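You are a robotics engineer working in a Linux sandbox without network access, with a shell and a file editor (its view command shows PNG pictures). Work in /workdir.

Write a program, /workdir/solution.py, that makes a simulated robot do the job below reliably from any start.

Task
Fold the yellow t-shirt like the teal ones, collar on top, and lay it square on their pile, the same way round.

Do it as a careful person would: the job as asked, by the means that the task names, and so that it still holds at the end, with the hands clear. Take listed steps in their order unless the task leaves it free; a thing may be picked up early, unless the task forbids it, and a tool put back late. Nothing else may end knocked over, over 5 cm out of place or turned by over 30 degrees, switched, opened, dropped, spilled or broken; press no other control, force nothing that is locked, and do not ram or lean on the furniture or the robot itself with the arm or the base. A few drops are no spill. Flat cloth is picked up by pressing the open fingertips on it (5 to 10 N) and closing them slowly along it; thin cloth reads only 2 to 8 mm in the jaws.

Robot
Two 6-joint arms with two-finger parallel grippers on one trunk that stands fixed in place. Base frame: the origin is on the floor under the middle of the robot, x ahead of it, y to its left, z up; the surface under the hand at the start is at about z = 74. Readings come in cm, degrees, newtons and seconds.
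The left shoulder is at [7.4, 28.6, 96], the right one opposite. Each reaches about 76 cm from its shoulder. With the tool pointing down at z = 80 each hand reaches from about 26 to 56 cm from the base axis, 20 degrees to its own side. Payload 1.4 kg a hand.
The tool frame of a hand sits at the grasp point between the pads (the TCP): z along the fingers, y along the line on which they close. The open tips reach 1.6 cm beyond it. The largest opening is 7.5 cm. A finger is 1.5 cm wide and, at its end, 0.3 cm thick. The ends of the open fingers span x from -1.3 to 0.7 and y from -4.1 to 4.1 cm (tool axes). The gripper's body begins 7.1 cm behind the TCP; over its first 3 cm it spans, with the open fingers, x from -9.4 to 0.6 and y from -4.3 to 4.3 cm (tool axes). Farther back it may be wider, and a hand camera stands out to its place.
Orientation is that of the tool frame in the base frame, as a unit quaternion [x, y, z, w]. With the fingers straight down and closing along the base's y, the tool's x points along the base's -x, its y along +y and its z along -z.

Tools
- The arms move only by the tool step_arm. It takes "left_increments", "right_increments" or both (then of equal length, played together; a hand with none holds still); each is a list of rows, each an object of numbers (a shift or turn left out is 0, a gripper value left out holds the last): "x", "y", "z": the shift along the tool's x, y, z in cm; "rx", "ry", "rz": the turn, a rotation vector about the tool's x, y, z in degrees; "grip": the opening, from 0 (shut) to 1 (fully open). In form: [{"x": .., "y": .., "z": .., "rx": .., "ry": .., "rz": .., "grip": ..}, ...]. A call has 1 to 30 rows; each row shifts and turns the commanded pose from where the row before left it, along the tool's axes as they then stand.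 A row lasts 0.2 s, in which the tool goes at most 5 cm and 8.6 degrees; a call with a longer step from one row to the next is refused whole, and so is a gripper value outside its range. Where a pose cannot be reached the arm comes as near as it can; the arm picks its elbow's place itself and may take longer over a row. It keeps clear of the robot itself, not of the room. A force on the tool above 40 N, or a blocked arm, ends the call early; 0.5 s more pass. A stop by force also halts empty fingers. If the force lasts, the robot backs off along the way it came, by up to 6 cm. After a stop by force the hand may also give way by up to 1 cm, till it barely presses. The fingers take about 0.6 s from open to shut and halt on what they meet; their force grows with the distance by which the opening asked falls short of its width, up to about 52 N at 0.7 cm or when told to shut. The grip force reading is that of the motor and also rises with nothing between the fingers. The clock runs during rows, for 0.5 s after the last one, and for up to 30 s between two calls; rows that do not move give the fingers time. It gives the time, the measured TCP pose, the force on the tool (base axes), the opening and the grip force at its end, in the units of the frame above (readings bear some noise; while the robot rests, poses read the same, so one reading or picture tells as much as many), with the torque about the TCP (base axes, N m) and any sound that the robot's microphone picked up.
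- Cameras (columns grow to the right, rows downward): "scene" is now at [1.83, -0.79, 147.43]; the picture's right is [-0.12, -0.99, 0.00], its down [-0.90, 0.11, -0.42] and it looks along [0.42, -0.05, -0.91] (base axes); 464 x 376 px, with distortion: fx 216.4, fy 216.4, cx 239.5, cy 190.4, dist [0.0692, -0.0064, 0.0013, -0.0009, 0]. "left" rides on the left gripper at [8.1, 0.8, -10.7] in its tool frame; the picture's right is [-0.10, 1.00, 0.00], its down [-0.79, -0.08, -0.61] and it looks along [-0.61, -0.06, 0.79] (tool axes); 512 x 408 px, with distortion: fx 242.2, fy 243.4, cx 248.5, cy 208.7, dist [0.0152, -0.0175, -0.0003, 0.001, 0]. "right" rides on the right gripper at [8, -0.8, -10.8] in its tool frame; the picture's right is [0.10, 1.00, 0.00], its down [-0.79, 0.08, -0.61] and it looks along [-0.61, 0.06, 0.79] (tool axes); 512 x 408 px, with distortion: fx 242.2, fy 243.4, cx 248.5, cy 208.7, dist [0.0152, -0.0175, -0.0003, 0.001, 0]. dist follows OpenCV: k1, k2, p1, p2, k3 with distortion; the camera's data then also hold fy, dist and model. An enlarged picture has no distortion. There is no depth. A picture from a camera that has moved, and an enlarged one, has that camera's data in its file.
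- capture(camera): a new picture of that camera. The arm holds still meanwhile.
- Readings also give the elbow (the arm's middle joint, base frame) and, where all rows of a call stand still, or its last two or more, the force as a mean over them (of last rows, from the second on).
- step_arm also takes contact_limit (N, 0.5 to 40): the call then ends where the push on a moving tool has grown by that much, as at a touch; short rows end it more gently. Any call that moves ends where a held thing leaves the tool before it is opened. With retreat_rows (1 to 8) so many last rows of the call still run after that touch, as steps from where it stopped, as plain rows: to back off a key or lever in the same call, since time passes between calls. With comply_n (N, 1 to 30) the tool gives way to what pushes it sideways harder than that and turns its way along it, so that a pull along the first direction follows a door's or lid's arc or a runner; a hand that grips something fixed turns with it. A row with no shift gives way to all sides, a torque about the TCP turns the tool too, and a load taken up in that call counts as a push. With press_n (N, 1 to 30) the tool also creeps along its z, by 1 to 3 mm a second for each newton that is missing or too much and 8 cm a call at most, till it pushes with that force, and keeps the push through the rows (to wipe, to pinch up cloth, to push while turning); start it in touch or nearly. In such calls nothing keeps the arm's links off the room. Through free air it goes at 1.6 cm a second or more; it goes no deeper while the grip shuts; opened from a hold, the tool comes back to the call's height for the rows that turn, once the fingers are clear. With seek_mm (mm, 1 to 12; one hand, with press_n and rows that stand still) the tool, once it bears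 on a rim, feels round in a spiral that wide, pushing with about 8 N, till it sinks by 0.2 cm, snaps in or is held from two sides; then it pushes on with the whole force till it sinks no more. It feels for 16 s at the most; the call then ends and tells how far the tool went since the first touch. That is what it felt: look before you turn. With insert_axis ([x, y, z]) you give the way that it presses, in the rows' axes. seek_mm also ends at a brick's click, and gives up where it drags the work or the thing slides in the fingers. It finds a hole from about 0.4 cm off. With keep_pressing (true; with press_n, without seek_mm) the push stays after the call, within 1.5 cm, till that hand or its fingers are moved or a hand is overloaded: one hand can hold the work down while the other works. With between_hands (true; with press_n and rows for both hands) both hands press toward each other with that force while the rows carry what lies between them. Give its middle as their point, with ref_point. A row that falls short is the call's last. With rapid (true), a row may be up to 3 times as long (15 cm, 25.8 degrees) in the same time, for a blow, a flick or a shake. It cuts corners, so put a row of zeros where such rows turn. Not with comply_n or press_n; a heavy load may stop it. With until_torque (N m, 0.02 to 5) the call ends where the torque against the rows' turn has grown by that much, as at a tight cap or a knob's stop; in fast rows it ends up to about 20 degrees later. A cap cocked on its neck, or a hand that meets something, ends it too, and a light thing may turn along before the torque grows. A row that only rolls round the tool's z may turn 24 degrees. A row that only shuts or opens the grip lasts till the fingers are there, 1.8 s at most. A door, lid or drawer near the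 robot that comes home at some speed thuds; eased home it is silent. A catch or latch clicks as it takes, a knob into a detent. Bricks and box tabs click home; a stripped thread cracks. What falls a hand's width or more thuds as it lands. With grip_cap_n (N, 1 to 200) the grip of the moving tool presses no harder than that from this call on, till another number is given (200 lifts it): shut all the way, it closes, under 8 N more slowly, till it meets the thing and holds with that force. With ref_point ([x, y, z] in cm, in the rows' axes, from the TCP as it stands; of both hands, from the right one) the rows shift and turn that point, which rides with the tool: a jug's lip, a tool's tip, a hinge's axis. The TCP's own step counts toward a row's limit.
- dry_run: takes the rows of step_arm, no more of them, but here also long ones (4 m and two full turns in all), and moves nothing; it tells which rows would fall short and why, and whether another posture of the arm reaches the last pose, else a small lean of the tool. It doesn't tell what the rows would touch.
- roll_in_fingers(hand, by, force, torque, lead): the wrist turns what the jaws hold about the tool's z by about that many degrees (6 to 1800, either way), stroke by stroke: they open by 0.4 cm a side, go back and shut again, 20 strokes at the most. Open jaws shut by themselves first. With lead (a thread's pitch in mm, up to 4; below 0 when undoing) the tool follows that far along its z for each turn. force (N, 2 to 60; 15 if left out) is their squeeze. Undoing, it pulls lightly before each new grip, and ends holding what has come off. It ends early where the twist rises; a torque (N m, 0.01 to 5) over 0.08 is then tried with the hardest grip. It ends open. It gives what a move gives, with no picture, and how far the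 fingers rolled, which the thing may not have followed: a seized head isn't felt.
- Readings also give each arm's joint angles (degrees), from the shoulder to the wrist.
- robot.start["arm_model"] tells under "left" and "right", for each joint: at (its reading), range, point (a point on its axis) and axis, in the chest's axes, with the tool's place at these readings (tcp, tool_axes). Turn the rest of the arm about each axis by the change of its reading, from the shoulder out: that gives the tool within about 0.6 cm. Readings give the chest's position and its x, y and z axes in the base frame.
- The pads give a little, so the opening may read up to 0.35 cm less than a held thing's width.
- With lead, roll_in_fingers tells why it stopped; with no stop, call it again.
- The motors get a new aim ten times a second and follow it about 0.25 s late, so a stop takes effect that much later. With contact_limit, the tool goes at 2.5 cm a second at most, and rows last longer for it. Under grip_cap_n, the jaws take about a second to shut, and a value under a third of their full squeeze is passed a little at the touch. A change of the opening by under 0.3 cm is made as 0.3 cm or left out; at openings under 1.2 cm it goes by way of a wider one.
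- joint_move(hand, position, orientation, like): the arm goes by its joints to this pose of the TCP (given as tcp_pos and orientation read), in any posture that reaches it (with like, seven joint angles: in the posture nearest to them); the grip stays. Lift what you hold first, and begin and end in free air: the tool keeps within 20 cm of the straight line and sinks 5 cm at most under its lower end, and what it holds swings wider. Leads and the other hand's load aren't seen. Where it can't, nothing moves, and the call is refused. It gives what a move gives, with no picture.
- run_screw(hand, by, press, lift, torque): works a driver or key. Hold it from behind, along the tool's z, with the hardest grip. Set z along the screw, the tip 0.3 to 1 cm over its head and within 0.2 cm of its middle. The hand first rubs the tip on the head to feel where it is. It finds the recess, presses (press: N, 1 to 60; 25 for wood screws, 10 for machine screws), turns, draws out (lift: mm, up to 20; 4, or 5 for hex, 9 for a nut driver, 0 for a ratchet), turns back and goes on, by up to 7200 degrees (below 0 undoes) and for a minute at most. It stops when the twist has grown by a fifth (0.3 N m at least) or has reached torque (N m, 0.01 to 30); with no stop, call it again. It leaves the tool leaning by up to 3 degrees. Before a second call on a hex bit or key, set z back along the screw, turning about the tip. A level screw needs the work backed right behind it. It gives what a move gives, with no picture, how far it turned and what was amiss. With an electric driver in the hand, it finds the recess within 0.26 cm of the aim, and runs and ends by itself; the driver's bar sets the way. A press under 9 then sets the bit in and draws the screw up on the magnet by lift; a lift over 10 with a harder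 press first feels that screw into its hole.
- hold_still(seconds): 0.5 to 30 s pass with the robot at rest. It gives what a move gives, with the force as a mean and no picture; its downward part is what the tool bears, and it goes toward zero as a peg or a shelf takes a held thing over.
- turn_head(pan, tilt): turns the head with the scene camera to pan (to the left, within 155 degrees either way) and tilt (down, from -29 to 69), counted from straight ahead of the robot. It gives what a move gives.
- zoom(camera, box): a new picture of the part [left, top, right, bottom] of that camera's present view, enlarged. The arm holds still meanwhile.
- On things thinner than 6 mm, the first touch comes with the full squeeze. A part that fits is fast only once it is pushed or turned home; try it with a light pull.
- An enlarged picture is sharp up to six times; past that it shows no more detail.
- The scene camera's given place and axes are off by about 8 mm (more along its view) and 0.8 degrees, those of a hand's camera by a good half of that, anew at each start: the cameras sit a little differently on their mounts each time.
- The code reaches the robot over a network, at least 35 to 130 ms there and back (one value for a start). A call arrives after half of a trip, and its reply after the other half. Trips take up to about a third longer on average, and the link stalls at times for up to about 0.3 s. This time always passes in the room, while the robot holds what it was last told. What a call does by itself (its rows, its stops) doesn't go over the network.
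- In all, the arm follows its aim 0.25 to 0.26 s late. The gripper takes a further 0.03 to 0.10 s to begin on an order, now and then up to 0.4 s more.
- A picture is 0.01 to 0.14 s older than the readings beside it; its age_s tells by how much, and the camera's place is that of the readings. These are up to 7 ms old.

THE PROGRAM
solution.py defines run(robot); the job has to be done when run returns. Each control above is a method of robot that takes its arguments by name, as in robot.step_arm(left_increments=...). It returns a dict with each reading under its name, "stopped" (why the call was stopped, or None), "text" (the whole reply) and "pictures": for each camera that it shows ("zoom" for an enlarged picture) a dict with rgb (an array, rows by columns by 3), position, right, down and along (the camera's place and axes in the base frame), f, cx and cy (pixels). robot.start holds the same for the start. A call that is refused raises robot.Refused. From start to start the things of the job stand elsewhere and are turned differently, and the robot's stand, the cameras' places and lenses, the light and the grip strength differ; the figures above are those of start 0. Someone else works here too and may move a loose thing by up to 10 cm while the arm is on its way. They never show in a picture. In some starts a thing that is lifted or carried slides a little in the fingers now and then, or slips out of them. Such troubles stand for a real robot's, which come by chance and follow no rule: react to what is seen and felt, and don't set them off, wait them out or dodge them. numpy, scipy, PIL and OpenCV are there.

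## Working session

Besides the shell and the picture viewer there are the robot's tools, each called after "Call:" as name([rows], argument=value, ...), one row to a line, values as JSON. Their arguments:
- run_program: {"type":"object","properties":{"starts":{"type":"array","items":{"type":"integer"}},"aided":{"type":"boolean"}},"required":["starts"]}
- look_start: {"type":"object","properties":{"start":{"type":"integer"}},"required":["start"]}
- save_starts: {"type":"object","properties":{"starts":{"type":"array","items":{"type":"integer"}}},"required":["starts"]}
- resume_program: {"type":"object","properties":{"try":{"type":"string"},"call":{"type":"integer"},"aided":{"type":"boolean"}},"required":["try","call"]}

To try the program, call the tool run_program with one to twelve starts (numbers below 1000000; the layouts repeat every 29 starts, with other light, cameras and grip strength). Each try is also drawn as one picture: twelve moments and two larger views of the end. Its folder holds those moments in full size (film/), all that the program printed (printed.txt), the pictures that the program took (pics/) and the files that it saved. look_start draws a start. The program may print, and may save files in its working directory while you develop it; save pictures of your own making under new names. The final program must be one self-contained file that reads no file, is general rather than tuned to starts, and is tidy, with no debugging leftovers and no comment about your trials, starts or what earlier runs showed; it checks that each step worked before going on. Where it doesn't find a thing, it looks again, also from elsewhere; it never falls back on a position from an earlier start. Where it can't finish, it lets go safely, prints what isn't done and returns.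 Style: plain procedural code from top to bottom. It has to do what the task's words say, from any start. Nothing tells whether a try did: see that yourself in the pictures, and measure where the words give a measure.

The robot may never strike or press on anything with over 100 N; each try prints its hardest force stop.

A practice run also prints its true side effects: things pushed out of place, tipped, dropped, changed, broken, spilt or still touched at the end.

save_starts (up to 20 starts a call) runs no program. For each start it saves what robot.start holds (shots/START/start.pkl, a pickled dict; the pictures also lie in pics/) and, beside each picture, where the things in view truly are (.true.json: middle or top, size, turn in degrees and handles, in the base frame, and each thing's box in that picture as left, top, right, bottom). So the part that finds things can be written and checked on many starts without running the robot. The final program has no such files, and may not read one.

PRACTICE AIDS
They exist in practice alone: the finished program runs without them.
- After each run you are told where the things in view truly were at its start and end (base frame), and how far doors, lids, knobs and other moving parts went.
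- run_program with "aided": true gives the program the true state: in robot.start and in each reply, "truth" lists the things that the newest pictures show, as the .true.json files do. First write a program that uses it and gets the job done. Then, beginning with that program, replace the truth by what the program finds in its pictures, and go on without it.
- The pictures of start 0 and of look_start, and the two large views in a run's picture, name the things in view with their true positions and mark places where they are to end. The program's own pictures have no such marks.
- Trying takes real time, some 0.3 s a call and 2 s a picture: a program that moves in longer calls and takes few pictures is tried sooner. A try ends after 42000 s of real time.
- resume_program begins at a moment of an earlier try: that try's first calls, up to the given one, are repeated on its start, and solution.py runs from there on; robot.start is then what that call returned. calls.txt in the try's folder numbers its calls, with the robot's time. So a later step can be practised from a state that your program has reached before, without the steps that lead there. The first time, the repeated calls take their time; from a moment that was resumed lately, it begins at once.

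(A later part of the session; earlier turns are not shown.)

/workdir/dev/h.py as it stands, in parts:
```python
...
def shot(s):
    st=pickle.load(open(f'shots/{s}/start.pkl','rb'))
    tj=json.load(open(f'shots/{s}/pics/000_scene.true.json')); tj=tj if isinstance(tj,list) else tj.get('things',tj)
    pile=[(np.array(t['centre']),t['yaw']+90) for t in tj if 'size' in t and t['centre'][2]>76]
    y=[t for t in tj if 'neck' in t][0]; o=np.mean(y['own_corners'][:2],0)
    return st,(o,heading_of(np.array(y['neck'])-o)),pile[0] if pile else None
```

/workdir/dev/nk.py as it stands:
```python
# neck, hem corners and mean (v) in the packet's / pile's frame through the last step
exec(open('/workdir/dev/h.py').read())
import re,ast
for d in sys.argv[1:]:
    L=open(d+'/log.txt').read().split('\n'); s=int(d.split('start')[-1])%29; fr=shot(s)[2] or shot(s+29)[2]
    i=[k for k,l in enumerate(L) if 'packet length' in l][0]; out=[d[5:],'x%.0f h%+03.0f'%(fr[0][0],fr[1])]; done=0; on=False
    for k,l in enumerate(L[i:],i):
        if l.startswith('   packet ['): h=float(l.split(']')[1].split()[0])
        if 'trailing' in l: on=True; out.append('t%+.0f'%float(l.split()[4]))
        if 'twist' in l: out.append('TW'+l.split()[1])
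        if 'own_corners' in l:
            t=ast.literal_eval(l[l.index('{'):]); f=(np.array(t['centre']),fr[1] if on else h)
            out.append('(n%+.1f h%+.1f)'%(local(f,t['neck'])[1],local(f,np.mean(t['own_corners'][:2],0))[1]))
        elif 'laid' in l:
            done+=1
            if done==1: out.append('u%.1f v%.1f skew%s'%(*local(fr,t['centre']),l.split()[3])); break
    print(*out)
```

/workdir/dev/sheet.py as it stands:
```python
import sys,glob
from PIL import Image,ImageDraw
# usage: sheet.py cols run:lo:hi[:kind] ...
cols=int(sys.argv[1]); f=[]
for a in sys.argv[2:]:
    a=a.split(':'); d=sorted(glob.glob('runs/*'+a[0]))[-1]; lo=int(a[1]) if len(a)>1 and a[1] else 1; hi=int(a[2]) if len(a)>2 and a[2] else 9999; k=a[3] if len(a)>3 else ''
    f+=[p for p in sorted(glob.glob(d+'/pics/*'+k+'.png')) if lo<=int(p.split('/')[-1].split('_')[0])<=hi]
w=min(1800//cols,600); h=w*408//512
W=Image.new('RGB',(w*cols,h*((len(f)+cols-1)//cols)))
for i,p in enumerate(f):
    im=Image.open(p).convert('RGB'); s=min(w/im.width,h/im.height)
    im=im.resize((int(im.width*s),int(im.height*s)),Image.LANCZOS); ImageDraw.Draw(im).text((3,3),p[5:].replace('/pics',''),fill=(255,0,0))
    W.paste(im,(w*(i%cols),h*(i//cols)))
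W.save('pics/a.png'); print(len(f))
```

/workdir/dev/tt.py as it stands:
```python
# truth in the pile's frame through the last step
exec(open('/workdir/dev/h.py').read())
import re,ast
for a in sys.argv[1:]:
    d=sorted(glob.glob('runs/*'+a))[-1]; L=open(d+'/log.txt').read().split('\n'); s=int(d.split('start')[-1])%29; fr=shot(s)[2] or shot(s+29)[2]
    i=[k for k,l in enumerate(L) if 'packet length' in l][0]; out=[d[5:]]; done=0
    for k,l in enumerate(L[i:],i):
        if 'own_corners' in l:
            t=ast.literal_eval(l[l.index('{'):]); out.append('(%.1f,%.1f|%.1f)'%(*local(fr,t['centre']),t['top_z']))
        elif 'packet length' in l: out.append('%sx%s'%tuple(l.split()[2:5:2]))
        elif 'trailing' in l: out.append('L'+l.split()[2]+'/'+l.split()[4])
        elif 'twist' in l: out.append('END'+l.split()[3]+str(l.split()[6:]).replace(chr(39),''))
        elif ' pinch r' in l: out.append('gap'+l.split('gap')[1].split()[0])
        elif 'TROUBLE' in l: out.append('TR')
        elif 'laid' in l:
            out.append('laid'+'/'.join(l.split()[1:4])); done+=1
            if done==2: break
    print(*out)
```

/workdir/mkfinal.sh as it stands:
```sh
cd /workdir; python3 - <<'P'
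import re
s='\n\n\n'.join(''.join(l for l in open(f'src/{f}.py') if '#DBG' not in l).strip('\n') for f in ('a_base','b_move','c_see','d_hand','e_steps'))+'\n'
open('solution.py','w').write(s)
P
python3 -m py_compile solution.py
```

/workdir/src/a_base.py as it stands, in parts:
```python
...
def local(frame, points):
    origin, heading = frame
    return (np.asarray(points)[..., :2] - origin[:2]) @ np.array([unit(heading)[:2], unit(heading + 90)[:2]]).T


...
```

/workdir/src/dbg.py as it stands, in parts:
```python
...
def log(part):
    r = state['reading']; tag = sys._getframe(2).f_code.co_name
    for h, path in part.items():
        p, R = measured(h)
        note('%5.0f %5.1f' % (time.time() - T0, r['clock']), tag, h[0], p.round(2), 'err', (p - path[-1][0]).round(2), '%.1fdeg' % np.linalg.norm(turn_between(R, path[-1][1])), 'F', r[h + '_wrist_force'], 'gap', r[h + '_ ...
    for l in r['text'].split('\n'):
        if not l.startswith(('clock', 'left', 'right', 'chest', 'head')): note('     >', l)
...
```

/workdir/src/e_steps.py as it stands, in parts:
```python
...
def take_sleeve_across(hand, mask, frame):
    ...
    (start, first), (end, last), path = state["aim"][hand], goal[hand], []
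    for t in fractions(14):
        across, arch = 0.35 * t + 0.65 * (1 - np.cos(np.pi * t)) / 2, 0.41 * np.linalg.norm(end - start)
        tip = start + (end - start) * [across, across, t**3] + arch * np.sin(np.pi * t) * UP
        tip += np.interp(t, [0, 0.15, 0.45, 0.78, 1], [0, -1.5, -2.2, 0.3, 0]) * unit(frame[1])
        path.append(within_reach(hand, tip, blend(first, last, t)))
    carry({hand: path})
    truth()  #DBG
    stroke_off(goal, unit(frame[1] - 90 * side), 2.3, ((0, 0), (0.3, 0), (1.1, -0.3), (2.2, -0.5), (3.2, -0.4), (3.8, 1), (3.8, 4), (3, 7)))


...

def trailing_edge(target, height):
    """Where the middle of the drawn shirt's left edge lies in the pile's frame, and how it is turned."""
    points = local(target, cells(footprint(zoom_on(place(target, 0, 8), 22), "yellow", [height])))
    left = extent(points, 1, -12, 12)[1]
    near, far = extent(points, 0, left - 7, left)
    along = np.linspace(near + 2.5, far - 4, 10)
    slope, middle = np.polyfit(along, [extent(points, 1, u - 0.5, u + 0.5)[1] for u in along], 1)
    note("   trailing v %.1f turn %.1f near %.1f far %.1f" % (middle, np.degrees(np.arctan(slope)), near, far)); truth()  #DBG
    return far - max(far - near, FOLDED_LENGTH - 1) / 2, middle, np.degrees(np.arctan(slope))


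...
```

Call:
run_program(starts=[261,262,264,267,269,274,271,287,277,275,283,284], aided=true)

```text
start 261: the program ran to its end; ended at 192 s after 196 calls; force stops 0; side effects: none; picture: runs/051_start261/film.png
truly, at the start (base frame, cm): yellow t-shirt middle [38.7, -2.0, 74.2], its own corners (two of the hem, then the upper outer ends) [[19.0, -18.1, 74.2], [17.4, 11.9, 74.2], [47.5, 21.5, 74.3], [50.0, -24.4, 74.3]], the middle of its top edge [56.7, -1.0, 74.2], 100% lying open; folded teal t-shirt middle [31.7, -46.2, 77.0], turned -122.0 degrees; folded teal t-shirt middle [30.9, -45.1, 75.0], turned -125.0 degrees
truly, at the end (base frame, cm): yellow t-shirt middle [30.9, -45.2, 79.4], its own corners (two of the hem, then the upper outer ends) [[39.3, -44.9, 78.6], [32.1, -53.3, 78.6], [35.5, -44.4, 79.8], [35.5, -47.4, 78.6]], the middle of its top edge [39.4, -50.3, 78.2], 29% lying open; folded teal t-shirt middle [31.7, -46.2, 77.0], turned -122.0 degrees; folded teal t-shirt middle [30.9, -45.1, 75.0], turned -125.0 degrees
While laying it on the pile: INJECTED drop

start 262: the program ran to its end; ended at 164 s after 178 calls; force stops 0; side effects: none; picture: runs/051_start262/film.png
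truly, at the start (base frame, cm): yellow t-shirt middle [50.5, 0.8, 74.2], its own corners (two of the hem, then the upper outer ends) [[27.2, -9.6, 74.2], [33.7, 19.9, 74.2], [65.3, 21.1, 74.3], [55.4, -23.9, 74.3]], the middle of its top edge [68.1, -3.1, 74.2], 100% lying open; folded teal t-shirt middle [42.3, -39.5, 77.0], turned -100.0 degrees; folded teal t-shirt middle [41.6, -39.0, 75.0], turned -102.0 degrees
truly, at the end (base frame, cm): yellow t-shirt middle [40.9, -38.7, 79.4], its own corners (two of the hem, then the upper outer ends) [[51.2, -35.9, 79.1], [45.6, -46.3, 78.5], [44.8, -37.0, 79.4], [43.0, -37.0, 78.5]], the middle of its top edge [49.7, -41.1, 78.7], 29% lying open; folded teal t-shirt middle [42.3, -39.2, 77.0], turned -99.0 degrees; folded teal t-shirt middle [41.7, -38.7, 75.0], turned -102.0 degrees
While laying it on the pile: INJECTED drop

start 264: the program ran to its end; ended at 165 s after 179 calls; force stops 0; side effects: none; picture: runs/051_start264/film.png
truly, at the start (base frame, cm): yellow t-shirt middle [41.1, 6.2, 74.2], its own corners (two of the hem, then the upper outer ends) [[19.5, -7.3, 74.2], [21.8, 22.8, 74.2], [52.9, 28.5, 74.3], [49.5, -17.5, 74.3]], the middle of its top edge [59.0, 4.9, 74.2], 100% lying open; folded teal t-shirt middle [33.9, -37.9, 77.0], turned -111.0 degrees; folded teal t-shirt middle [33.1, -37.3, 75.0], turned -114.0 degrees
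truly, at the end (base frame, cm): yellow t-shirt middle [34.1, -37.6, 79.4], its own corners (two of the hem, then the upper outer ends) [[41.4, -33.5, 78.6], [38.7, -44.2, 78.8], [37.9, -36.2, 79.3], [39.0, -39.9, 79.5]], the middle of its top edge [42.4, -40.4, 78.2], 28% lying open; folded teal t-shirt middle [33.9, -37.7, 77.0], turned -112.0 degrees; folded teal t-shirt middle [33.1, -37.1, 75.0], turned -114.0 degrees
While laying it on the pile: INJECTED drop

start 267: the program ran to its end; ended at 182 s after 194 calls; force stops 0; side effects: none; picture: runs/051_start267/film.png
truly, at the start (base frame, cm): yellow t-shirt middle [50.0, -5.0, 74.2], its own corners (two of the hem, then the upper outer ends) [[27.2, -16.3, 74.2], [32.3, 13.3, 74.2], [63.9, 16.0, 74.3], [56.0, -29.4, 74.3]], the middle of its top edge [67.7, -8.1, 74.2], 100% lying open; folded teal t-shirt middle [44.4, -46.3, 77.0], turned -61.0 degrees; folded teal t-shirt middle [43.5, -46.2, 75.0], turned -63.0 degrees
truly, at the end (base frame, cm): yellow t-shirt middle [44.5, -46.0, 79.3], its own corners (two of the hem, then the upper outer ends) [[49.9, -38.0, 78.5], [53.0, -49.9, 78.5], [47.8, -41.2, 79.5], [42.2, -41.3, 79.0]], the middle of its top edge [53.0, -41.4, 78.5], 29% lying open; folded teal t-shirt middle [45.2, -47.7, 77.0], turned -63.0 degrees; folded teal t-shirt middle [43.6, -46.3, 75.0], turned -64.0 degrees
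While folding it in half: INJECTED drop

start 269: the program ran to its end; ended at 173 s after 176 calls; force stops 0; side effects: none; picture: runs/051_start269/film.png
truly, at the start (base frame, cm): yellow t-shirt middle [52.4, 12.9, 74.2], its own corners (two of the hem, then the upper outer ends) [[30.2, 0.4, 74.2], [33.8, 30.3, 74.2], [65.1, 34.6, 74.3], [59.7, -11.1, 74.3]], the middle of its top edge [70.3, 10.8, 74.2], 100% lying open; folded teal t-shirt middle [46.3, -34.0, 77.0], turned -105.0 degrees; folded teal t-shirt middle [45.5, -33.4, 75.0], turned -108.0 degrees
truly, at the end (base frame, cm): yellow t-shirt middle [45.4, -33.7, 79.4], its own corners (two of the hem, then the upper outer ends) [[54.1, -29.3, 78.7], [51.0, -41.7, 79.3], [50.3, -34.0, 79.4], [46.8, -26.9, 79.3]], the middle of its top edge [54.6, -36.3, 78.2], 29% lying open; folded teal t-shirt middle [46.3, -34.0, 77.0], turned -105.0 degrees; folded teal t-shirt middle [45.5, -33.4, 75.0], turned -108.0 degrees
While folding the left side: INJECTED drop

start 274: the program ran to its end; ended at 175 s after 181 calls; force stops 0; side effects: none; picture: runs/051_start274/film.png
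truly, at the start (base frame, cm): yellow t-shirt middle [39.5, -7.4, 74.2], its own corners (two of the hem, then the upper outer ends) [[17.9, -20.8, 74.2], [20.2, 9.2, 74.2], [51.3, 14.8, 74.3], [47.8, -31.1, 74.3]], the middle of its top edge [57.4, -8.7, 74.2], 100% lying open; folded teal t-shirt middle [38.1, -48.0, 77.0], turned -60.0 degrees; folded teal t-shirt middle [37.2, -47.9, 75.0], turned -63.0 degrees
truly, at the end (base frame, cm): yellow t-shirt middle [46.2, -3.9, 74.5], its own corners (two of the hem, then the upper outer ends) [[26.5, -17.3, 74.2], [26.7, 4.7, 74.6], [55.9, -6.8, 75.2], [49.9, -5.2, 75.4]], the middle of its top edge [64.2, -3.1, 74.2], 70% lying open; folded teal t-shirt middle [38.1, -48.0, 77.0], turned -60.0 degrees; folded teal t-shirt middle [37.2, -47.9, 75.0], turned -63.0 degrees
While folding the right side: INJECTED drop
Not done: folding the right side, folding it in half, laying it on the pile

start 271: the program ran to its end; ended at 142 s after 144 calls; force stops 0; side effects: none; picture: runs/051_start271/film.png
truly, at the start (base frame, cm): yellow t-shirt middle [42.3, -2.4, 74.2], its own corners (two of the hem, then the upper outer ends) [[20.9, -16.3, 74.2], [22.7, 13.8, 74.2], [53.7, 20.0, 74.3], [51.0, -26.0, 74.3]], the middle of its top edge [60.3, -3.5, 74.2], 100% lying open; folded teal t-shirt middle [26.2, -49.6, 77.0], turned -89.0 degrees; folded teal t-shirt middle [25.7, -49.1, 75.0], turned -92.0 degrees
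truly, at the end (base frame, cm): yellow t-shirt middle [26.9, -49.5, 79.3], its own corners (two of the hem, then the upper outer ends) [[35.7, -44.5, 78.7], [33.8, -56.3, 78.6], [29.6, -46.1, 79.9], [31.6, -47.2, 78.5]], the middle of its top edge [36.0, -51.2, 78.8], 29% lying open; folded teal t-shirt middle [26.2, -49.7, 77.0], turned -89.0 degrees; folded teal t-shirt middle [25.7, -49.1, 75.0], turned -92.0 degrees

start 287: the program ran to its end; ended at 155 s after 159 calls; force stops 0; side effects: none; picture: runs/051_start287/film.png
truly, at the start (base frame, cm): yellow t-shirt middle [40.6, 8.9, 74.2], its own corners (two of the hem, then the upper outer ends) [[23.8, -10.2, 74.2], [17.3, 19.2, 74.2], [45.5, 33.5, 74.3], [55.4, -11.4, 74.3]], the middle of its top edge [58.2, 12.8, 74.2], 100% lying open; folded teal t-shirt middle [26.3, -28.8, 77.0], turned -87.0 degrees; folded teal t-shirt middle [25.7, -28.4, 75.0], turned -90.0 degrees
truly, at the end (base frame, cm): yellow t-shirt middle [26.1, -27.6, 79.3], its own corners (two of the hem, then the upper outer ends) [[32.4, -21.1, 78.5], [33.2, -33.2, 79.0], [28.7, -25.8, 80.0], [28.8, -25.7, 78.5]], the middle of its top edge [35.9, -27.3, 78.2], 29% lying open; folded teal t-shirt middle [26.4, -30.2, 77.0], turned -88.0 degrees; folded teal t-shirt middle [25.7, -28.5, 75.0], turned -90.0 degrees

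start 277: the program ran to its end; ended at 158 s after 160 calls; force stops 0; side effects: none; picture: runs/051_start277/film.png
truly, at the start (base frame, cm): yellow t-shirt middle [46.6, 10.5, 74.2], its own corners (two of the hem, then the upper outer ends) [[22.5, 2.7, 74.2], [31.9, 31.3, 74.2], [63.5, 29.2, 74.3], [49.0, -14.5, 74.3]], the middle of its top edge [63.8, 4.9, 74.2], 100% lying open; folded teal t-shirt middle [44.7, -32.7, 77.0], turned -126.0 degrees; folded teal t-shirt middle [43.9, -31.6, 75.0], turned -129.0 degrees
truly, at the end (base frame, cm): yellow t-shirt middle [43.9, -31.9, 79.4], its own corners (two of the hem, then the upper outer ends) [[53.8, -31.0, 78.7], [45.5, -41.2, 78.8], [47.4, -29.7, 79.6], [45.8, -36.0, 78.8]], the middle of its top edge [51.1, -37.9, 78.2], 28% lying open; folded teal t-shirt middle [44.7, -32.7, 77.0], turned -126.0 degrees; folded teal t-shirt middle [43.9, -31.6, 75.0], turned -129.0 degrees

start 275: the program ran to its end; ended at 161 s after 159 calls; force stops 0; side effects: none; picture: runs/051_start275/film.png
truly, at the start (base frame, cm): yellow t-shirt middle [40.2, -8.7, 74.2], its own corners (two of the hem, then the upper outer ends) [[17.4, -20.1, 74.2], [22.5, 9.6, 74.2], [54.0, 12.3, 74.3], [46.3, -33.1, 74.3]], the middle of its top edge [57.9, -11.7, 74.2], 100% lying open; folded teal t-shirt middle [28.5, -54.8, 77.0], turned -85.0 degrees; folded teal t-shirt middle [27.9, -54.3, 75.0], turned -88.0 degrees
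truly, at the end (base frame, cm): yellow t-shirt middle [28.1, -54.2, 79.3], its own corners (two of the hem, then the upper outer ends) [[34.7, -47.4, 78.6], [35.8, -58.9, 78.9], [29.8, -50.9, 79.0], [32.9, -55.0, 79.4]], the middle of its top edge [38.1, -55.0, 78.2], 30% lying open; folded teal t-shirt middle [28.5, -55.7, 77.0], turned -86.0 degrees; folded teal t-shirt middle [27.9, -54.3, 75.0], turned -88.0 degrees

start 283: the program ran to its end; ended at 156 s after 158 calls; force stops 0; side effects: none; picture: runs/051_start283/film.png
truly, at the start (base frame, cm): yellow t-shirt middle [39.4, 7.5, 74.2], its own corners (two of the hem, then the upper outer ends) [[16.7, -4.0, 74.2], [21.7, 25.7, 74.2], [53.2, 28.5, 74.3], [45.5, -16.9, 74.3]], the middle of its top edge [57.1, 4.5, 74.2], 100% lying open; folded teal t-shirt middle [27.2, -39.6, 77.0], turned -95.0 degrees; folded teal t-shirt middle [26.5, -39.1, 75.0], turned -98.0 degrees
truly, at the end (base frame, cm): yellow t-shirt middle [27.8, -39.9, 79.2], its own corners (two of the hem, then the upper outer ends) [[35.6, -35.5, 78.7], [33.8, -47.4, 78.6], [30.7, -37.1, 80.2], [32.4, -35.7, 78.6]], the middle of its top edge [36.8, -43.1, 78.0], 30% lying open; folded teal t-shirt middle [27.0, -41.1, 77.0], turned -97.0 degrees; folded teal t-shirt middle [26.5, -39.2, 75.0], turned -98.0 degrees

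start 284: the program ran to its end; ended at 159 s after 159 calls; force stops 0; side effects: none; picture: runs/051_start284/film.png
truly, at the start (base frame, cm): yellow t-shirt middle [40.9, 0.1, 74.2], its own corners (two of the hem, then the upper outer ends) [[18.0, -11.1, 74.2], [23.4, 18.6, 74.2], [54.9, 21.0, 74.3], [46.7, -24.4, 74.3]], the middle of its top edge [58.6, -3.1, 74.2], 100% lying open; folded teal t-shirt middle [27.0, -42.8, 77.0], turned -93.0 degrees; folded teal t-shirt middle [26.4, -42.3, 75.0], turned -96.0 degrees
truly, at the end (base frame, cm): yellow t-shirt middle [27.4, -42.5, 79.2], its own corners (two of the hem, then the upper outer ends) [[35.0, -37.6, 78.5], [33.7, -47.4, 78.7], [30.3, -38.7, 80.0], [28.2, -38.5, 78.6]], the middle of its top edge [37.4, -43.0, 78.0], 29% lying open; folded teal t-shirt middle [26.9, -44.5, 77.0], turned -96.0 degrees; folded teal t-shirt middle [26.4, -42.6, 75.0], turned -96.0 degrees
```

```bash
cd /workdir && sh mkfinal.sh; python3 dev/nk.py runs/051_start2{61,62,64,67,69,71,87,77,75,83,84}; python3 dev/tt.py 051_start2{61,62,64,67,69,71,87,77,75,83,84}; cat dev/hv.py; python3 dev/hv.py 051_start2{61,62,64,67,69,71,87,77,75,83,84}
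```

```text
051_start261 x32 h-32 (n+0.5 h-0.8) (n+0.6 h-0.8) (n+0.5 h-0.6) u-2.1 v20.5 skew0.0
051_start262 x42 h-10 (n+0.3 h-0.9) (n+0.1 h-1.0) t+3 (n-0.2 h-0.7) (n+1.1 h-0.8) u-0.6 v8.1 skew11.0
051_start264 x34 h-21 (n-0.1 h+0.1) (n+0.0 h+0.1) t+4 (n-1.0 h-0.0) t-1 (n-2.4 h-0.6) (n-0.7 h-0.2) u-0.6 v3.5 skew-2.8
051_start267 x44 h+29 (n+0.5 h-1.5) (n+0.4 h-1.7) t-1 (n-0.0 h-0.6) t-0 (n-0.5 h-1.6) t+0 (n-0.7 h-1.6) TW6.2 (n-0.4 h-1.6) (n-0.2 h-1.6) u0.2 v0.2 skew-9.8
051_start269 x46 h-15 (n+0.6 h+0.2) (n+0.6 h+0.2) t+8 (n+0.6 h+0.7) t-2 (n-1.6 h-1.0) t+3 (n-1.2 h-0.3) TW-6.5 (n-0.5 h+0.1) (n-0.2 h+0.2) u-0.9 v0.1 skew-0.1
051_start271 x26 h+01 (n-0.4 h-1.7) (n+0.3 h-1.2) t+8 (n-0.6 h-0.4) t+2 (n-2.1 h-1.5) t+3 (n-2.3 h-1.4) TW-10.0 (n-2.1 h-1.1) (n-1.9 h-1.0) u0.8 v0.1 skew-5.3
051_start287 x26 h+03 (n+0.6 h+0.0) (n+0.5 h+0.0) t+2 (n-1.0 h-0.4) t-3 (n-1.8 h-1.0) t+0 (n-1.6 h-0.5) TW4.1 (n-0.4 h-0.0) (n-0.2 h+0.1) u-0.1 v1.2 skew-1.4
051_start277 x45 h-36 (n+0.5 h-0.5) (n+0.6 h-0.3) t+9 (n+0.4 h+0.8) t-2 (n-1.6 h-0.6) t+2 (n-1.5 h-0.2) TW-5.8 (n-0.8 h-0.2) (n-0.7 h-0.0) u-1.2 v0.1 skew-0.2
051_start275 x28 h+05 (n-0.5 h+0.5) (n-0.2 h+0.8) t-2 (n-2.6 h-0.4) t+4 (n-2.3 h-0.3) t+4 (n-2.2 h+0.0) TW0.8 (n-1.8 h+0.4) (n-1.7 h+0.4) u-0.3 v0.6 skew-2.3
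051_start283 x27 h-05 (n-0.9 h-0.6) (n-0.8 h-0.7) t+2 (n-1.9 h-0.5) t+1 (n-2.7 h-1.2) t-2 (n-3.3 h-1.3) TW2.6 (n-2.5 h-0.9) (n-2.4 h-0.9) u0.6 v-0.2 skew-1.9
051_start284 x27 h-03 (n+1.3 h+0.6) (n+1.4 h+0.7) t+2 (n-0.3 h+0.4) t+5 (n-0.7 h+0.2) t+2 (n-1.3 h-0.0) TW-3.3 (n+0.0 h+0.3) (n+0.0 h+0.4) u0.4 v0.3 skew-2.0
# hand camera's top view at the end, in the pile's frame
exec(open('/workdir/dev/h.py').read())
import re
ims=[]
for a in sys.argv[1:]:
    d=sorted(glob.glob('runs/*'+a))[-1]
    m=re.findall(r'pile \[ *(\S+) +(\S+) +\S+ *\] (\S+)',open(d+'/log.txt').read())[-1]; fr=(np.array([float(m[0]),float(m[1]),74]),float(m[2]))
    pic=[p for p in map(load,sorted(glob.glob(d+'/pics/*zoom.png'))[-12:]) if p['position'][2]<130][-1]
    s=16; U,V=np.meshgrid(15-np.arange(30*s)/s,15-np.arange(30*s)/s,indexing='ij'); o=np.zeros(2)
    for _ in range(2):
        uv=project(pic,fr[0]+(U+o[0])[...,None]*unit(fr[1])+(V+o[1])[...,None]*unit(fr[1]+90)+5.3*UP).astype('f4'); im=cv2.remap(pic['rgb'],uv[...,0],uv[...,1],cv2.INTER_LINEAR)
        k=largest(cv2.remap(colours(pic)['yellow'].astype('f4'),uv[...,0],uv[...,1],cv2.INTER_LINEAR)>.5); o+=[U[k].mean(),V[k].mean()]
    r=cv2.minAreaRect(np.argwhere(k)[:,::-1].astype('f4')); cv2.polylines(im,[cv2.boxPoints(r).astype('i4')],True,(0,0,255)); w,h=np.array(r[1])/s
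    if abs((r[2]+90)%180-90)>45: w,h=h,w
    cv2.putText(im,d[5:]+' %.1f wide %.1f long fill %.2f'%(w,h,k.sum()/np.prod(r[1])),(2,14),0,.5,(255,0,0)); ims.append(im)
n=min(4,len(ims))
while len(ims)%n: ims.append(ims[0]*0)
cv2.imwrite('pics/a.png',np.vstack([np.hstack(ims[i:i+n]) for i in range(0,len(ims),n)])[...,::-1])Traceback (most recent call last):
  File "/workdir/dev/tt.py", line 10, in <module>
    elif 'packet length' in l: out.append('%sx%s'%tuple(l.split()[2:5:2]))
                                          ~~~~~~~^~~~~~~~~~~~~~~~~~~~~~~~
TypeError: not enough arguments for format string
```

View /workdir/pics/a.png

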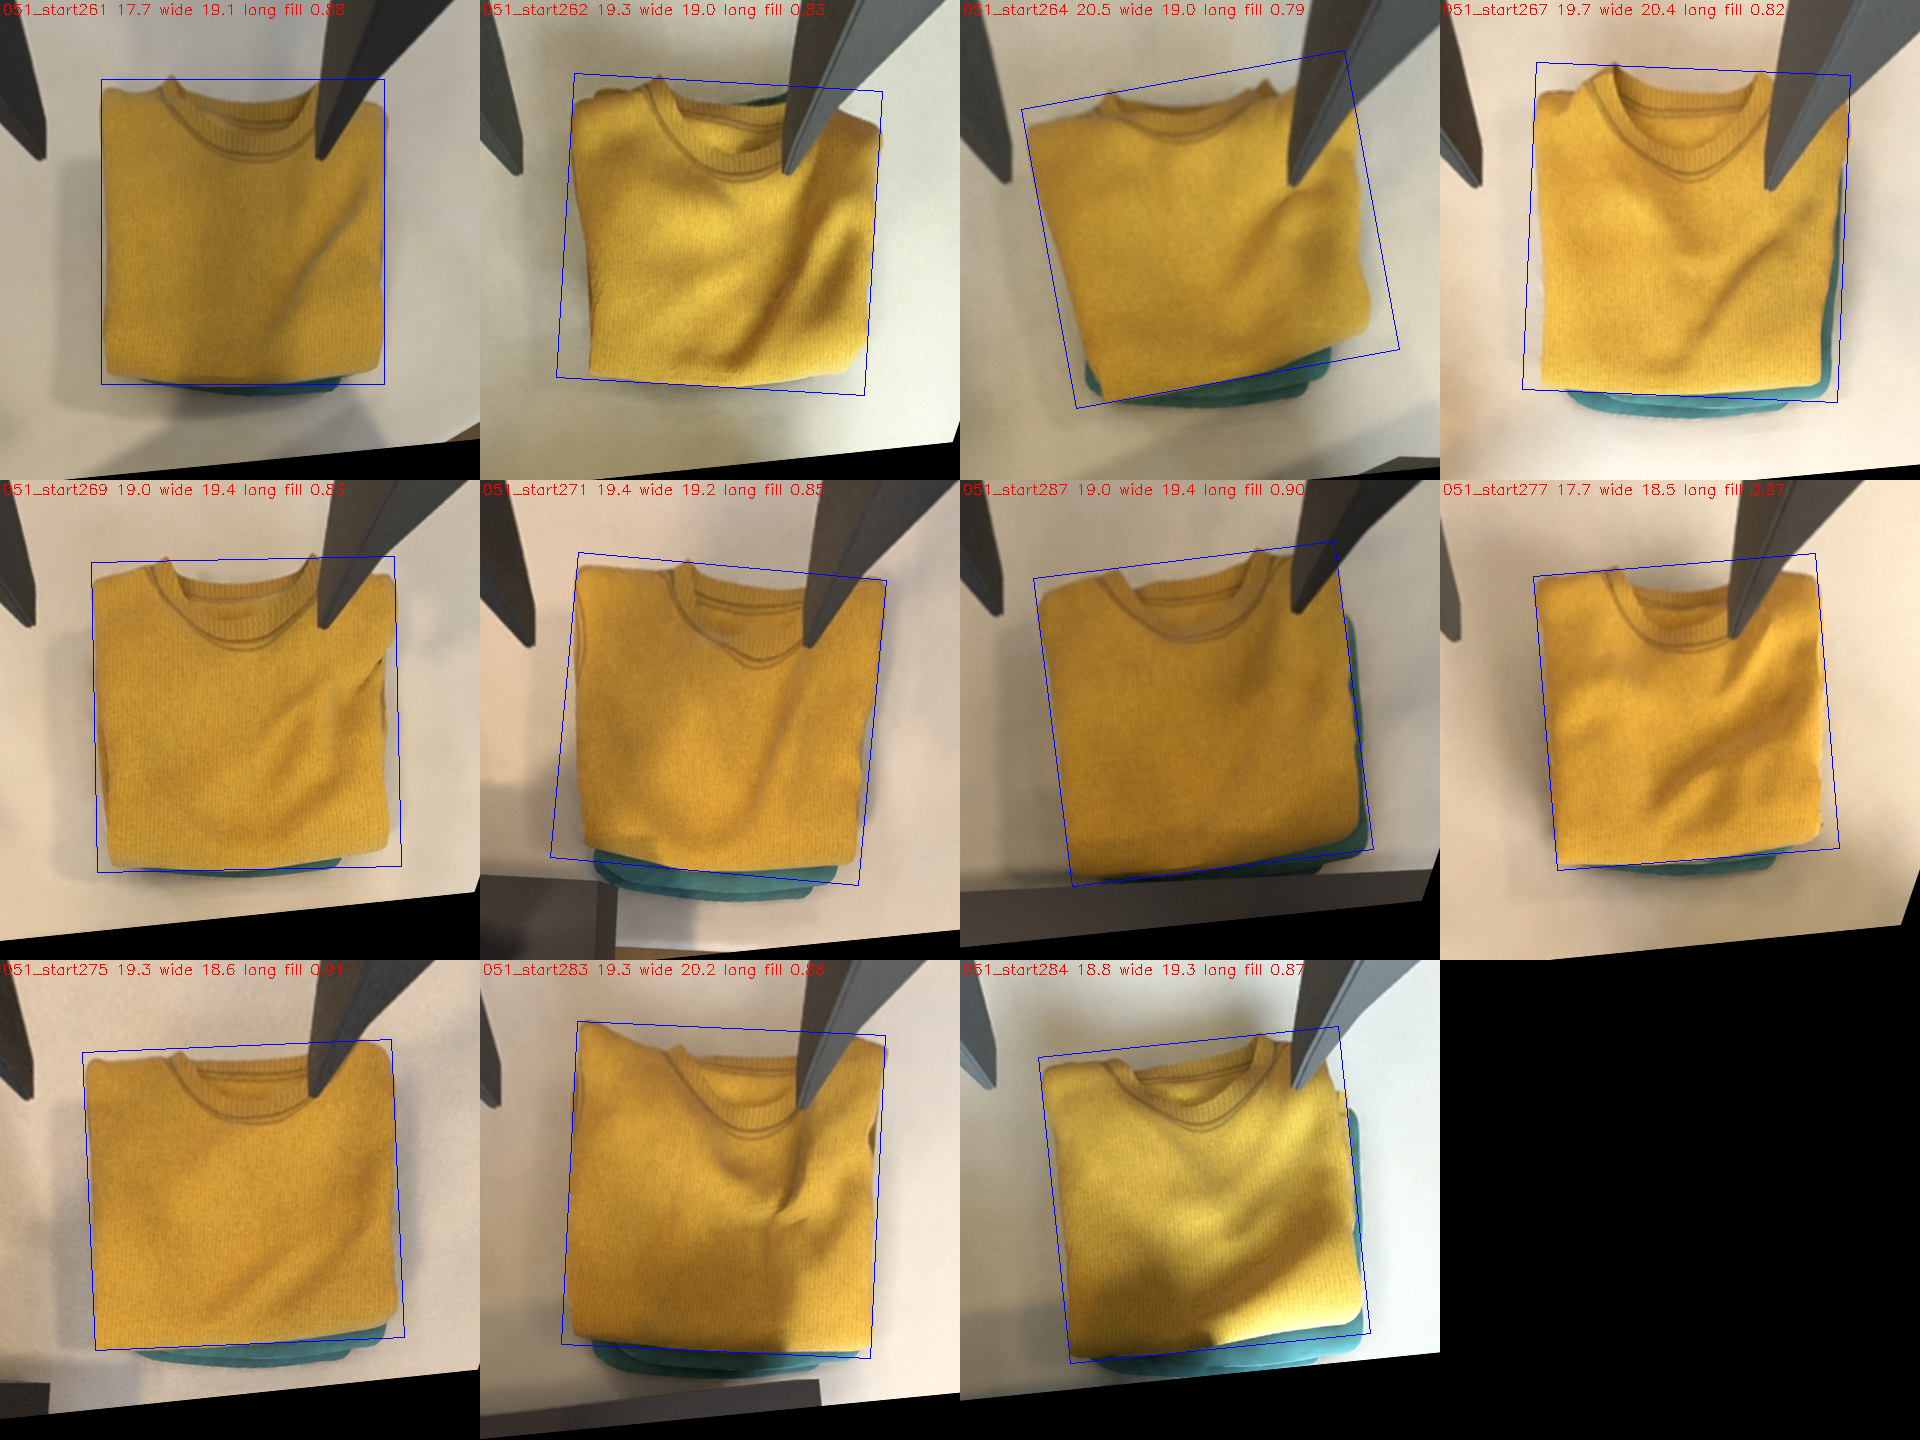

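```bash
cd /workdir && cat > dev/dr.py <<'EOF'
# teal drag against heights at the halts
exec(open('/workdir/dev/h.py').read())
import re,ast
for d in sys.argv[1:]:
    L=open(d+'/log.txt').read().split('\n'); s=int(d.split('start')[-1])%29; fr=shot(s)[2] or shot(s+29)[2]
    I=[k for k,l in enumerate(L) if ' pinch r' in l]
    if not any('trailing' in l for l in L[I[-1]:]): continue
    out=[d[5:],'x%.0f y%.0f'%tuple(fr[0][:2]),'gap'+L[I[-1]].split('gap')[1].split()[0],'z%.1f'%float(re.findall(r'\[(.*?)\]',L[I[-1]])[0].split()[2])]
    for l in L[I[-1]:]:
        if ' carry r' in l: out.append('| z%.1f'%float(re.findall(r'\[(.*?)\]',l)[0].split()[2]))
        if 'truth' in l:
            t=ast.literal_eval(l[l.index('{'):])
            if 'neck' in t: out.append('v%.1f c%.1f top%.1f'%(local(fr,t['centre'])[1],t['centre'][2],t['top_z']))
            elif t['centre'][2]>76: out.append('D%.1f'%abs(local(fr,t['centre'])[1]))
        if 'stroke_off' in l: break
    print(*out)
EOF
python3 dev/dr.py runs/049_* runs/051_* runs/048_*; grep -v " err " runs/051_start274/log.txt | grep -v "size" | cut -c1-200 | tail -40
```

```text
049_start166 x29 y-52 gap0.61 z74.6 | z82.7 v15.4 c78.2 top85.7 D0.0 | z85.9 v8.4 c80.4 top88.8 D0.0 | z86.8 v3.8 c82.2 top89.6 D0.1 | z80.3 v-0.4 c79.4 top83.1 D0.1
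049_start170 x45 y-41 gap0.6 z74.9 | z82.8 v15.5 c77.9 top85.1 D0.0 | z86.0 v8.9 c80.1 top88.3 D0.0 | z86.8 v4.7 c82.0 top89.1 D0.0 | z80.4 v1.1 c79.5 top82.7 D0.0
049_start175 x42 y-40 gap0.87 z75.1 | z82.5 v16.5 c78.0 top85.1 D0.0 | z85.8 v8.3 c80.3 top88.5 D0.0 | z86.9 v4.2 c82.1 top89.5 D0.0 | z80.4 v0.8 c79.6 top83.6 D0.0
049_start187 x38 y-48 gap0.66 z74.6 | z83.2 v15.0 c78.3 top85.6 D0.0 | z85.9 v8.6 c80.2 top88.3 D0.0 | z87.0 v4.1 c82.4 top89.6 D0.0 | z80.4 v0.2 c79.5 top83.3 D0.0
049_start232 x32 y-46 gap0.65 z74.7 | z82.4 v16.4 c77.6 top84.4 D0.1 | z85.6 v8.3 c79.8 top87.7 D0.1 | z86.9 v3.3 c82.0 top89.0 D0.1 | z80.5 v-0.1 c79.5 top83.2 D0.1
049_start235 x34 y-38 gap0.58 z74.3 | z82.3 v16.6 c78.0 top85.3 D0.0 | z85.9 v8.1 c80.4 top88.9 D0.0 | z86.8 v3.9 c82.3 top89.7 D0.0 | z80.5 v0.3 c79.7 top83.7 D0.0
049_start237 x31 y-44 gap0.57 z74.2 | z82.5 v16.3 c77.6 top84.9 D0.0 | z86.0 v8.0 c80.1 top87.9 D0.0 | z86.8 v2.8 c81.6 top88.6 D1.6 | z80.3 v-0.3 c79.4 top82.5 D1.6
049_start244 x32 y-48 gap0.78 z74.2 | z82.7 v15.2 c78.2 top85.9 D0.0 | z85.8 v8.4 c80.4 top89.0 D0.0 | z87.0 v4.0 c82.4 top90.1 D0.0 | z80.2 v0.6 c79.5 top83.2 D0.0
049_start247 x38 y-51 gap0.61 z74.9 | z82.5 v15.6 c77.6 top84.1 D0.0 | z86.2 v7.2 c80.3 top87.8 D0.0 | z87.0 v1.9 c81.7 top88.6 D0.0 | z80.2 v-0.3 c79.4 top82.4 D0.0
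049_start250 x41 y-35 gap0.55 z74.4 | z82.7 v15.8 c77.8 top84.9 D0.0 | z86.0 v8.5 c80.1 top88.0 D0.0 | z87.0 v4.1 c82.0 top88.9 D0.0 | z80.2 v0.4 c79.5 top83.1 D0.0
049_start254 x27 y-40 gap0.85 z74.6 | z82.7 v15.7 c77.8 top85.2 D0.0 | z85.9 v8.4 c80.1 top88.3 D0.0 | z86.8 v3.1 c81.8 top89.3 D1.7 | z80.3 v-0.2 c79.5 top83.2 D1.7
049_start256 x32 y-41 gap0.62 z74.9 | z82.7 v15.2 c78.0 top85.2 D0.0 | z85.8 v8.3 c80.2 top88.3 D0.0 | z86.9 v3.5 c82.3 top89.3 D0.0 | z80.3 v-0.1 c79.6 top83.5 D0.0
051_start261 x32 y-46 gap0.67 z74.6 | z82.5 v16.1 c77.9 top84.7 D0.0 | z85.8 v8.6 c80.2 top88.0 D0.0 | z87.1 v3.9 c82.4 top89.3 D0.0 | z80.3 v0.6 c79.6 top83.3 D0.0
051_start262 x42 y-40 gap0.82 z79.0 | z85.7 v9.0 c80.3 top88.6 D0.3 | z86.9 v4.7 c82.6 top90.0 D0.3 | z80.5 v1.1 c79.7 top83.9 D0.3
051_start264 x34 y-38 gap0.52 z78.5 | z87.4 v2.3 c82.5 top90.1 D0.2 | z80.7 v0.6 c79.7 top84.0 D0.2
051_start267 x44 y-46 gap0.61 z75.1 | z82.9 v16.0 c77.7 top84.8 D0.0 | z86.0 v8.8 c79.8 top88.0 D0.0 | z87.1 v3.7 c81.5 top89.2 D1.6 | z80.3 v0.3 c79.3 top82.5 D1.6
051_start269 x46 y-34 gap0.59 z74.6 | z82.5 v15.9 c77.9 top84.4 D0.0 | z85.9 v8.5 c80.1 top87.8 D0.0 | z87.1 v3.5 c82.4 top89.0 D0.0 | z80.4 v0.3 c79.6 top82.6 D0.0
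051_start271 x26 y-50 gap0.57 z74.9 | z82.8 v16.1 c78.0 top85.2 D0.0 | z85.7 v8.9 c80.0 top88.1 D0.0 | z86.9 v4.0 c82.1 top89.5 D0.1 | z80.5 v0.3 c79.5 top83.2 D0.1
051_start275 x28 y-55 gap0.48 z74.4 | z82.4 v16.2 c77.7 top84.9 D0.0 | z85.8 v8.4 c79.9 top88.1 D0.0 | z87.0 v3.6 c81.6 top89.0 D0.9 | z80.3 v0.7 c79.4 top82.1 D0.9
051_start277 x45 y-33 gap0.86 z74.7 | z82.3 v15.7 c77.6 top84.2 D0.1 | z85.9 v8.5 c80.0 top87.8 D0.1 | z87.0 v3.9 c82.1 top88.9 D0.1 | z80.3 v0.2 c79.5 top82.5 D0.1
051_start283 x27 y-40 gap0.75 z74.7 | z82.5 v16.2 c77.5 top84.1 D0.0 | z85.9 v8.0 c79.9 top87.4 D0.0 | z86.8 v2.8 c81.6 top88.3 D1.5 | z80.5 v-0.2 c79.3 top82.3 D1.5
051_start284 x27 y-43 gap0.81 z74.7 | z82.7 v15.7 c77.4 top84.1 D0.0 | z85.7 v8.3 c79.6 top87.0 D0.0 | z86.9 v2.9 c81.4 top88.1 D1.7 | z80.3 v0.4 c79.3 top82.1 D1.7
051_start287 x26 y-29 gap0.84 z74.7 | z82.5 v16.6 c77.7 top84.9 D0.0 | z85.8 v8.7 c80.1 top88.3 D0.0 | z86.9 v4.0 c81.8 top89.3 D1.4 | z80.4 v1.2 c79.5 top83.2 D1.4
048_start232 x32 y-46 gap0.65 z74.8 | z82.5 v16.4 c77.7 top84.3 D0.1 | z87.1 v8.5 c80.6 top88.9 D0.1 | z88.8 v4.1 c83.1 top90.6 D0.1 | z80.5 v-1.0 c79.6 top83.1 D0.1
048_start235 x34 y-38 gap0.61 z74.3 | z82.4 v15.6 c78.2 top86.1 D0.0 | z87.2 v8.4 c81.5 top90.9 D0.0 | z88.6 v4.2 c83.7 top92.4 D0.0 | z80.4 v-0.8 c79.7 top84.5 D0.0
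048_start236 x33 y-35 gap0.62 z74.4 | z82.7 v15.9 c77.9 top85.5 D0.0 | z87.3 v8.4 c80.9 top90.1 D0.0 | z88.7 v4.2 c83.1 top91.3 D0.0 | z80.4 v-1.2 c79.6 top83.5 D0.0
048_start237 x31 y-44 gap0.76 z74.2 | z82.5 v16.4 c78.3 top85.9 D0.0 | z87.4 v8.5 c81.5 top90.8 D0.0 | z88.8 v4.2 c83.5 top92.1 D0.0 | z80.4 v-0.4 c79.7 top83.9 D0.0
048_start241 x37 y-34 gap0.64 z74.7 | z82.6 v16.2 c77.7 top84.9 D0.0 | z87.3 v8.8 c80.7 top89.6 D0.0 | z89.0 v4.5 c83.2 top91.4 D0.0 | z80.4 v-0.4 c79.6 top83.5 D0.0
048_start244 x32 y-48 gap0.85 z74.3 | z82.6 v15.0 c78.0 top85.6 D0.0 | z87.3 v7.9 c81.3 top90.2 D0.0 | z88.7 v3.1 c83.4 top91.6 D0.0 | z80.3 v-1.9 c79.4 top83.0 D0.0
048_start247 x38 y-51 gap0.54 z74.9 | z82.8 v14.8 c77.6 top84.2 D0.0 | z87.7 v7.5 c81.2 top89.0 D0.0 | z88.9 v2.1 c82.8 top90.1 D0.0 | z80.3 v-3.2 c79.4 top82.5 D0.0
048_start249 x31 y-40 gap0.82 z74.4 | z82.5 v15.9 c78.0 top85.6 D0.0 | z87.3 v8.5 c81.1 top90.4 D0.0 | z88.8 v4.2 c83.4 top91.9 D0.0 | z80.4 v-0.4 c79.7 top83.7 D0.0
048_start250 x41 y-35 gap0.55 z74.4 | z82.6 v15.7 c77.9 top85.0 D0.0 | z87.4 v8.2 c81.1 top89.7 D0.0 | z88.8 v3.8 c83.3 top91.2 D0.0 | z80.4 v-1.4 c79.5 top83.0 D0.0
048_start254 x27 y-40 gap0.51 z74.7 | z82.6 v15.0 c77.9 top85.2 D0.0 | z87.2 v7.9 c81.0 top89.7 D0.0 | z88.6 v3.4 c83.3 top91.0 D0.0 | z80.4 v-2.0 c79.6 top83.1 D0.0
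048_start256 x32 y-41 gap0.82 z74.8 | z82.8 v15.5 c78.1 top85.7 D0.0 | z87.4 v7.9 c81.3 top90.3 D0.0 | z88.8 v2.9 c83.4 top91.6 D0.0 | z80.5 v-2.3 c79.6 top83.9 D0.0
048_start258 x26 y-29 gap0.62 z74.8 | z82.4 v16.4 c77.9 top85.0 D0.0 | z87.2 v8.5 c80.9 top89.8 D0.0 | z88.7 v4.2 c83.3 top91.3 D0.0 | z80.4 v-0.9 c79.6 top83.5 D0.0
   truth {'centre': [47.8, -4.8, 74.6], 'top_z': 76.5, 'own_corners': [[28.2, -18.4, 74.2], [28.2, 3.5, 74.6], [58.0, -7.6, 75.2], [53.0, -5.9, 76.0]], 'neck': [65.7, -3.9, 74.2]}
   before [28.9 -2.9 74. ] 1.6 seen 0.76 excess 0.2
   locate left [ 0.85  0.16  0.12 -2.21  4.91 -0.29] share 1.00 88 [-0.08 -0.19 -0.07]
   locate right [ 2.18  0.18  0.15 -0.38 -2.51 -1.91] share 1.00 128 [0.35 0.09 0.26]
== step 2 at 90.5
   after seen 0.72 excess 6.1
   truth {'centre': [45.3, -3.1, 74.5], 'top_z': 76.4, 'own_corners': [[25.2, -16.2, 74.2], [26.0, 5.7, 74.6], [55.4, -6.0, 75.2], [50.5, -4.3, 75.9]], 'neck': [63.3, -2.4, 74.2]}
   before [26.4 -0.4 74. ] 0.1 seen 0.77 excess 0.2
   locate right [ 1.82 -0.02  0.    0.28 -1.74 -1.84] share 1.00 142 [0.3  0.09 0.23]
   truth {'centre': [46.7, -4.4, 74.9], 'top_z': 78.8, 'own_corners': [[27.0, -17.7, 74.2], [27.5, 4.2, 74.6], [56.5, -7.4, 76.3], [51.6, -5.4, 76.3]], 'neck': [64.3, -4.7, 74.2]}
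== step 2 at 105.1
   after seen 0.64 excess 6.3
   truth {'centre': [46.8, -4.6, 74.5], 'top_z': 76.7, 'own_corners': [[26.9, -17.6, 74.2], [27.5, 4.2, 74.6], [56.5, -7.7, 75.3], [51.6, -6.0, 75.6]], 'neck': [64.7, -4.2, 74.2]}
   before [28.1 -1.9 74. ] -0.6 seen 0.79 excess 0.3
   locate right [ 1.7  -0.07 -0.05  0.08 -2.11 -1.5 ] share 1.00 139 [0.3  0.09 0.22]
   truth {'centre': [48.3, -5.7, 74.9], 'top_z': 78.5, 'own_corners': [[28.6, -19.0, 74.2], [29.1, 2.9, 74.6], [58.2, -8.7, 76.2], [52.9, -7.0, 76.0]], 'neck': [65.9, -5.9, 74.2]}
== step 2 at 120.7
   after seen 0.65 excess 6.4
   truth {'centre': [48.3, -5.9, 74.5], 'top_z': 76.5, 'own_corners': [[28.4, -19.0, 74.2], [29.1, 2.9, 74.6], [58.1, -9.0, 75.3], [52.8, -7.3, 75.3]], 'neck': [66.3, -5.4, 74.2]}
   before [29.6 -3.3 74. ] -0.4 seen 0.79 excess 0.3
   locate left [ 0.92  0.08  0.6  -0.97 -0.48  0.94] share 0.88 104 [-0.08 -0.19 -0.07]
   locate right [ 2.62  0.04  0.32  0.29 -1.38 -2.33] share 1.00 129 [0.35 0.09 0.26]
== step 2 at 132.8
   after seen 0.64 excess 6.0
   truth {'centre': [45.5, -3.0, 74.5], 'top_z': 76.4, 'own_corners': [[25.8, -16.3, 74.2], [26.2, 5.5, 74.6], [55.3, -6.0, 75.3], [50.1, -4.5, 75.3]], 'neck': [63.6, -2.3, 74.2]}
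   before [26.8 -0.5 74. ] 0.8 seen 0.79 excess 0.3
   locate right [ 2.03  0.01 -0.03  0.23 -1.35 -1.51] share 1.00 140 [0.35 0.09 0.26]
   truth {'centre': [46.8, -3.9, 74.9], 'top_z': 78.6, 'own_corners': [[27.7, -17.7, 74.2], [27.4, 4.3, 74.6], [56.7, -6.7, 76.1], [50.6, -5.0, 76.6]], 'neck': [64.5, -3.8, 74.2]}
== step 2 at 148.0
   after seen 0.63 excess 6.6
   truth {'centre': [46.8, -4.1, 74.5], 'top_z': 76.6, 'own_corners': [[27.4, -17.6, 74.2], [27.4, 4.3, 74.6], [56.5, -7.0, 75.2], [50.6, -5.5, 75.4]], 'neck': [64.7, -3.4, 74.2]}
   before [28.2 -2.  74. ] 1.0 seen 0.66 excess 0.0
   locate left [ 0.93  0.07  0.55 -1.54 -0.6   0.36] share 0.88 104 [-0.08 -0.19 -0.07]
   locate right [ 1.09  0.11  0.58 -0.23 -2.36 -2.3 ] share 0.96 135 [0.25 0.1  0.19]
== step 2 at 159.8
   after seen 0.65 excess 6.4
   truth {'centre': [44.6, -2.8, 74.5], 'top_z': 76.4, 'own_corners': [[25.0, -16.3, 74.2], [25.2, 5.6, 74.6], [54.4, -5.6, 75.2], [48.6, -4.2, 75.4]], 'neck': [62.7, -1.8, 74.2]}
   before [25.9 -0.5 74. ] 1.0 seen 0.82 excess 0.3
   locate right [ 1.75 -0.02  0.05  0.17 -2.   -1.62] share 1.00 139 [0.35 0.09 0.26]
   truth {'centre': [46.1, -3.7, 74.9], 'top_z': 78.4, 'own_corners': [[26.6, -17.3, 74.2], [26.8, 4.7, 74.6], [56.0, -6.5, 76.1], [50.2, -4.7, 75.1]], 'neck': [63.9, -3.5, 74.2]}
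```

```bash
cd /workdir && python3 dev/sheet.py 6 051_start274:35:200:zoom
```

```text
21
```

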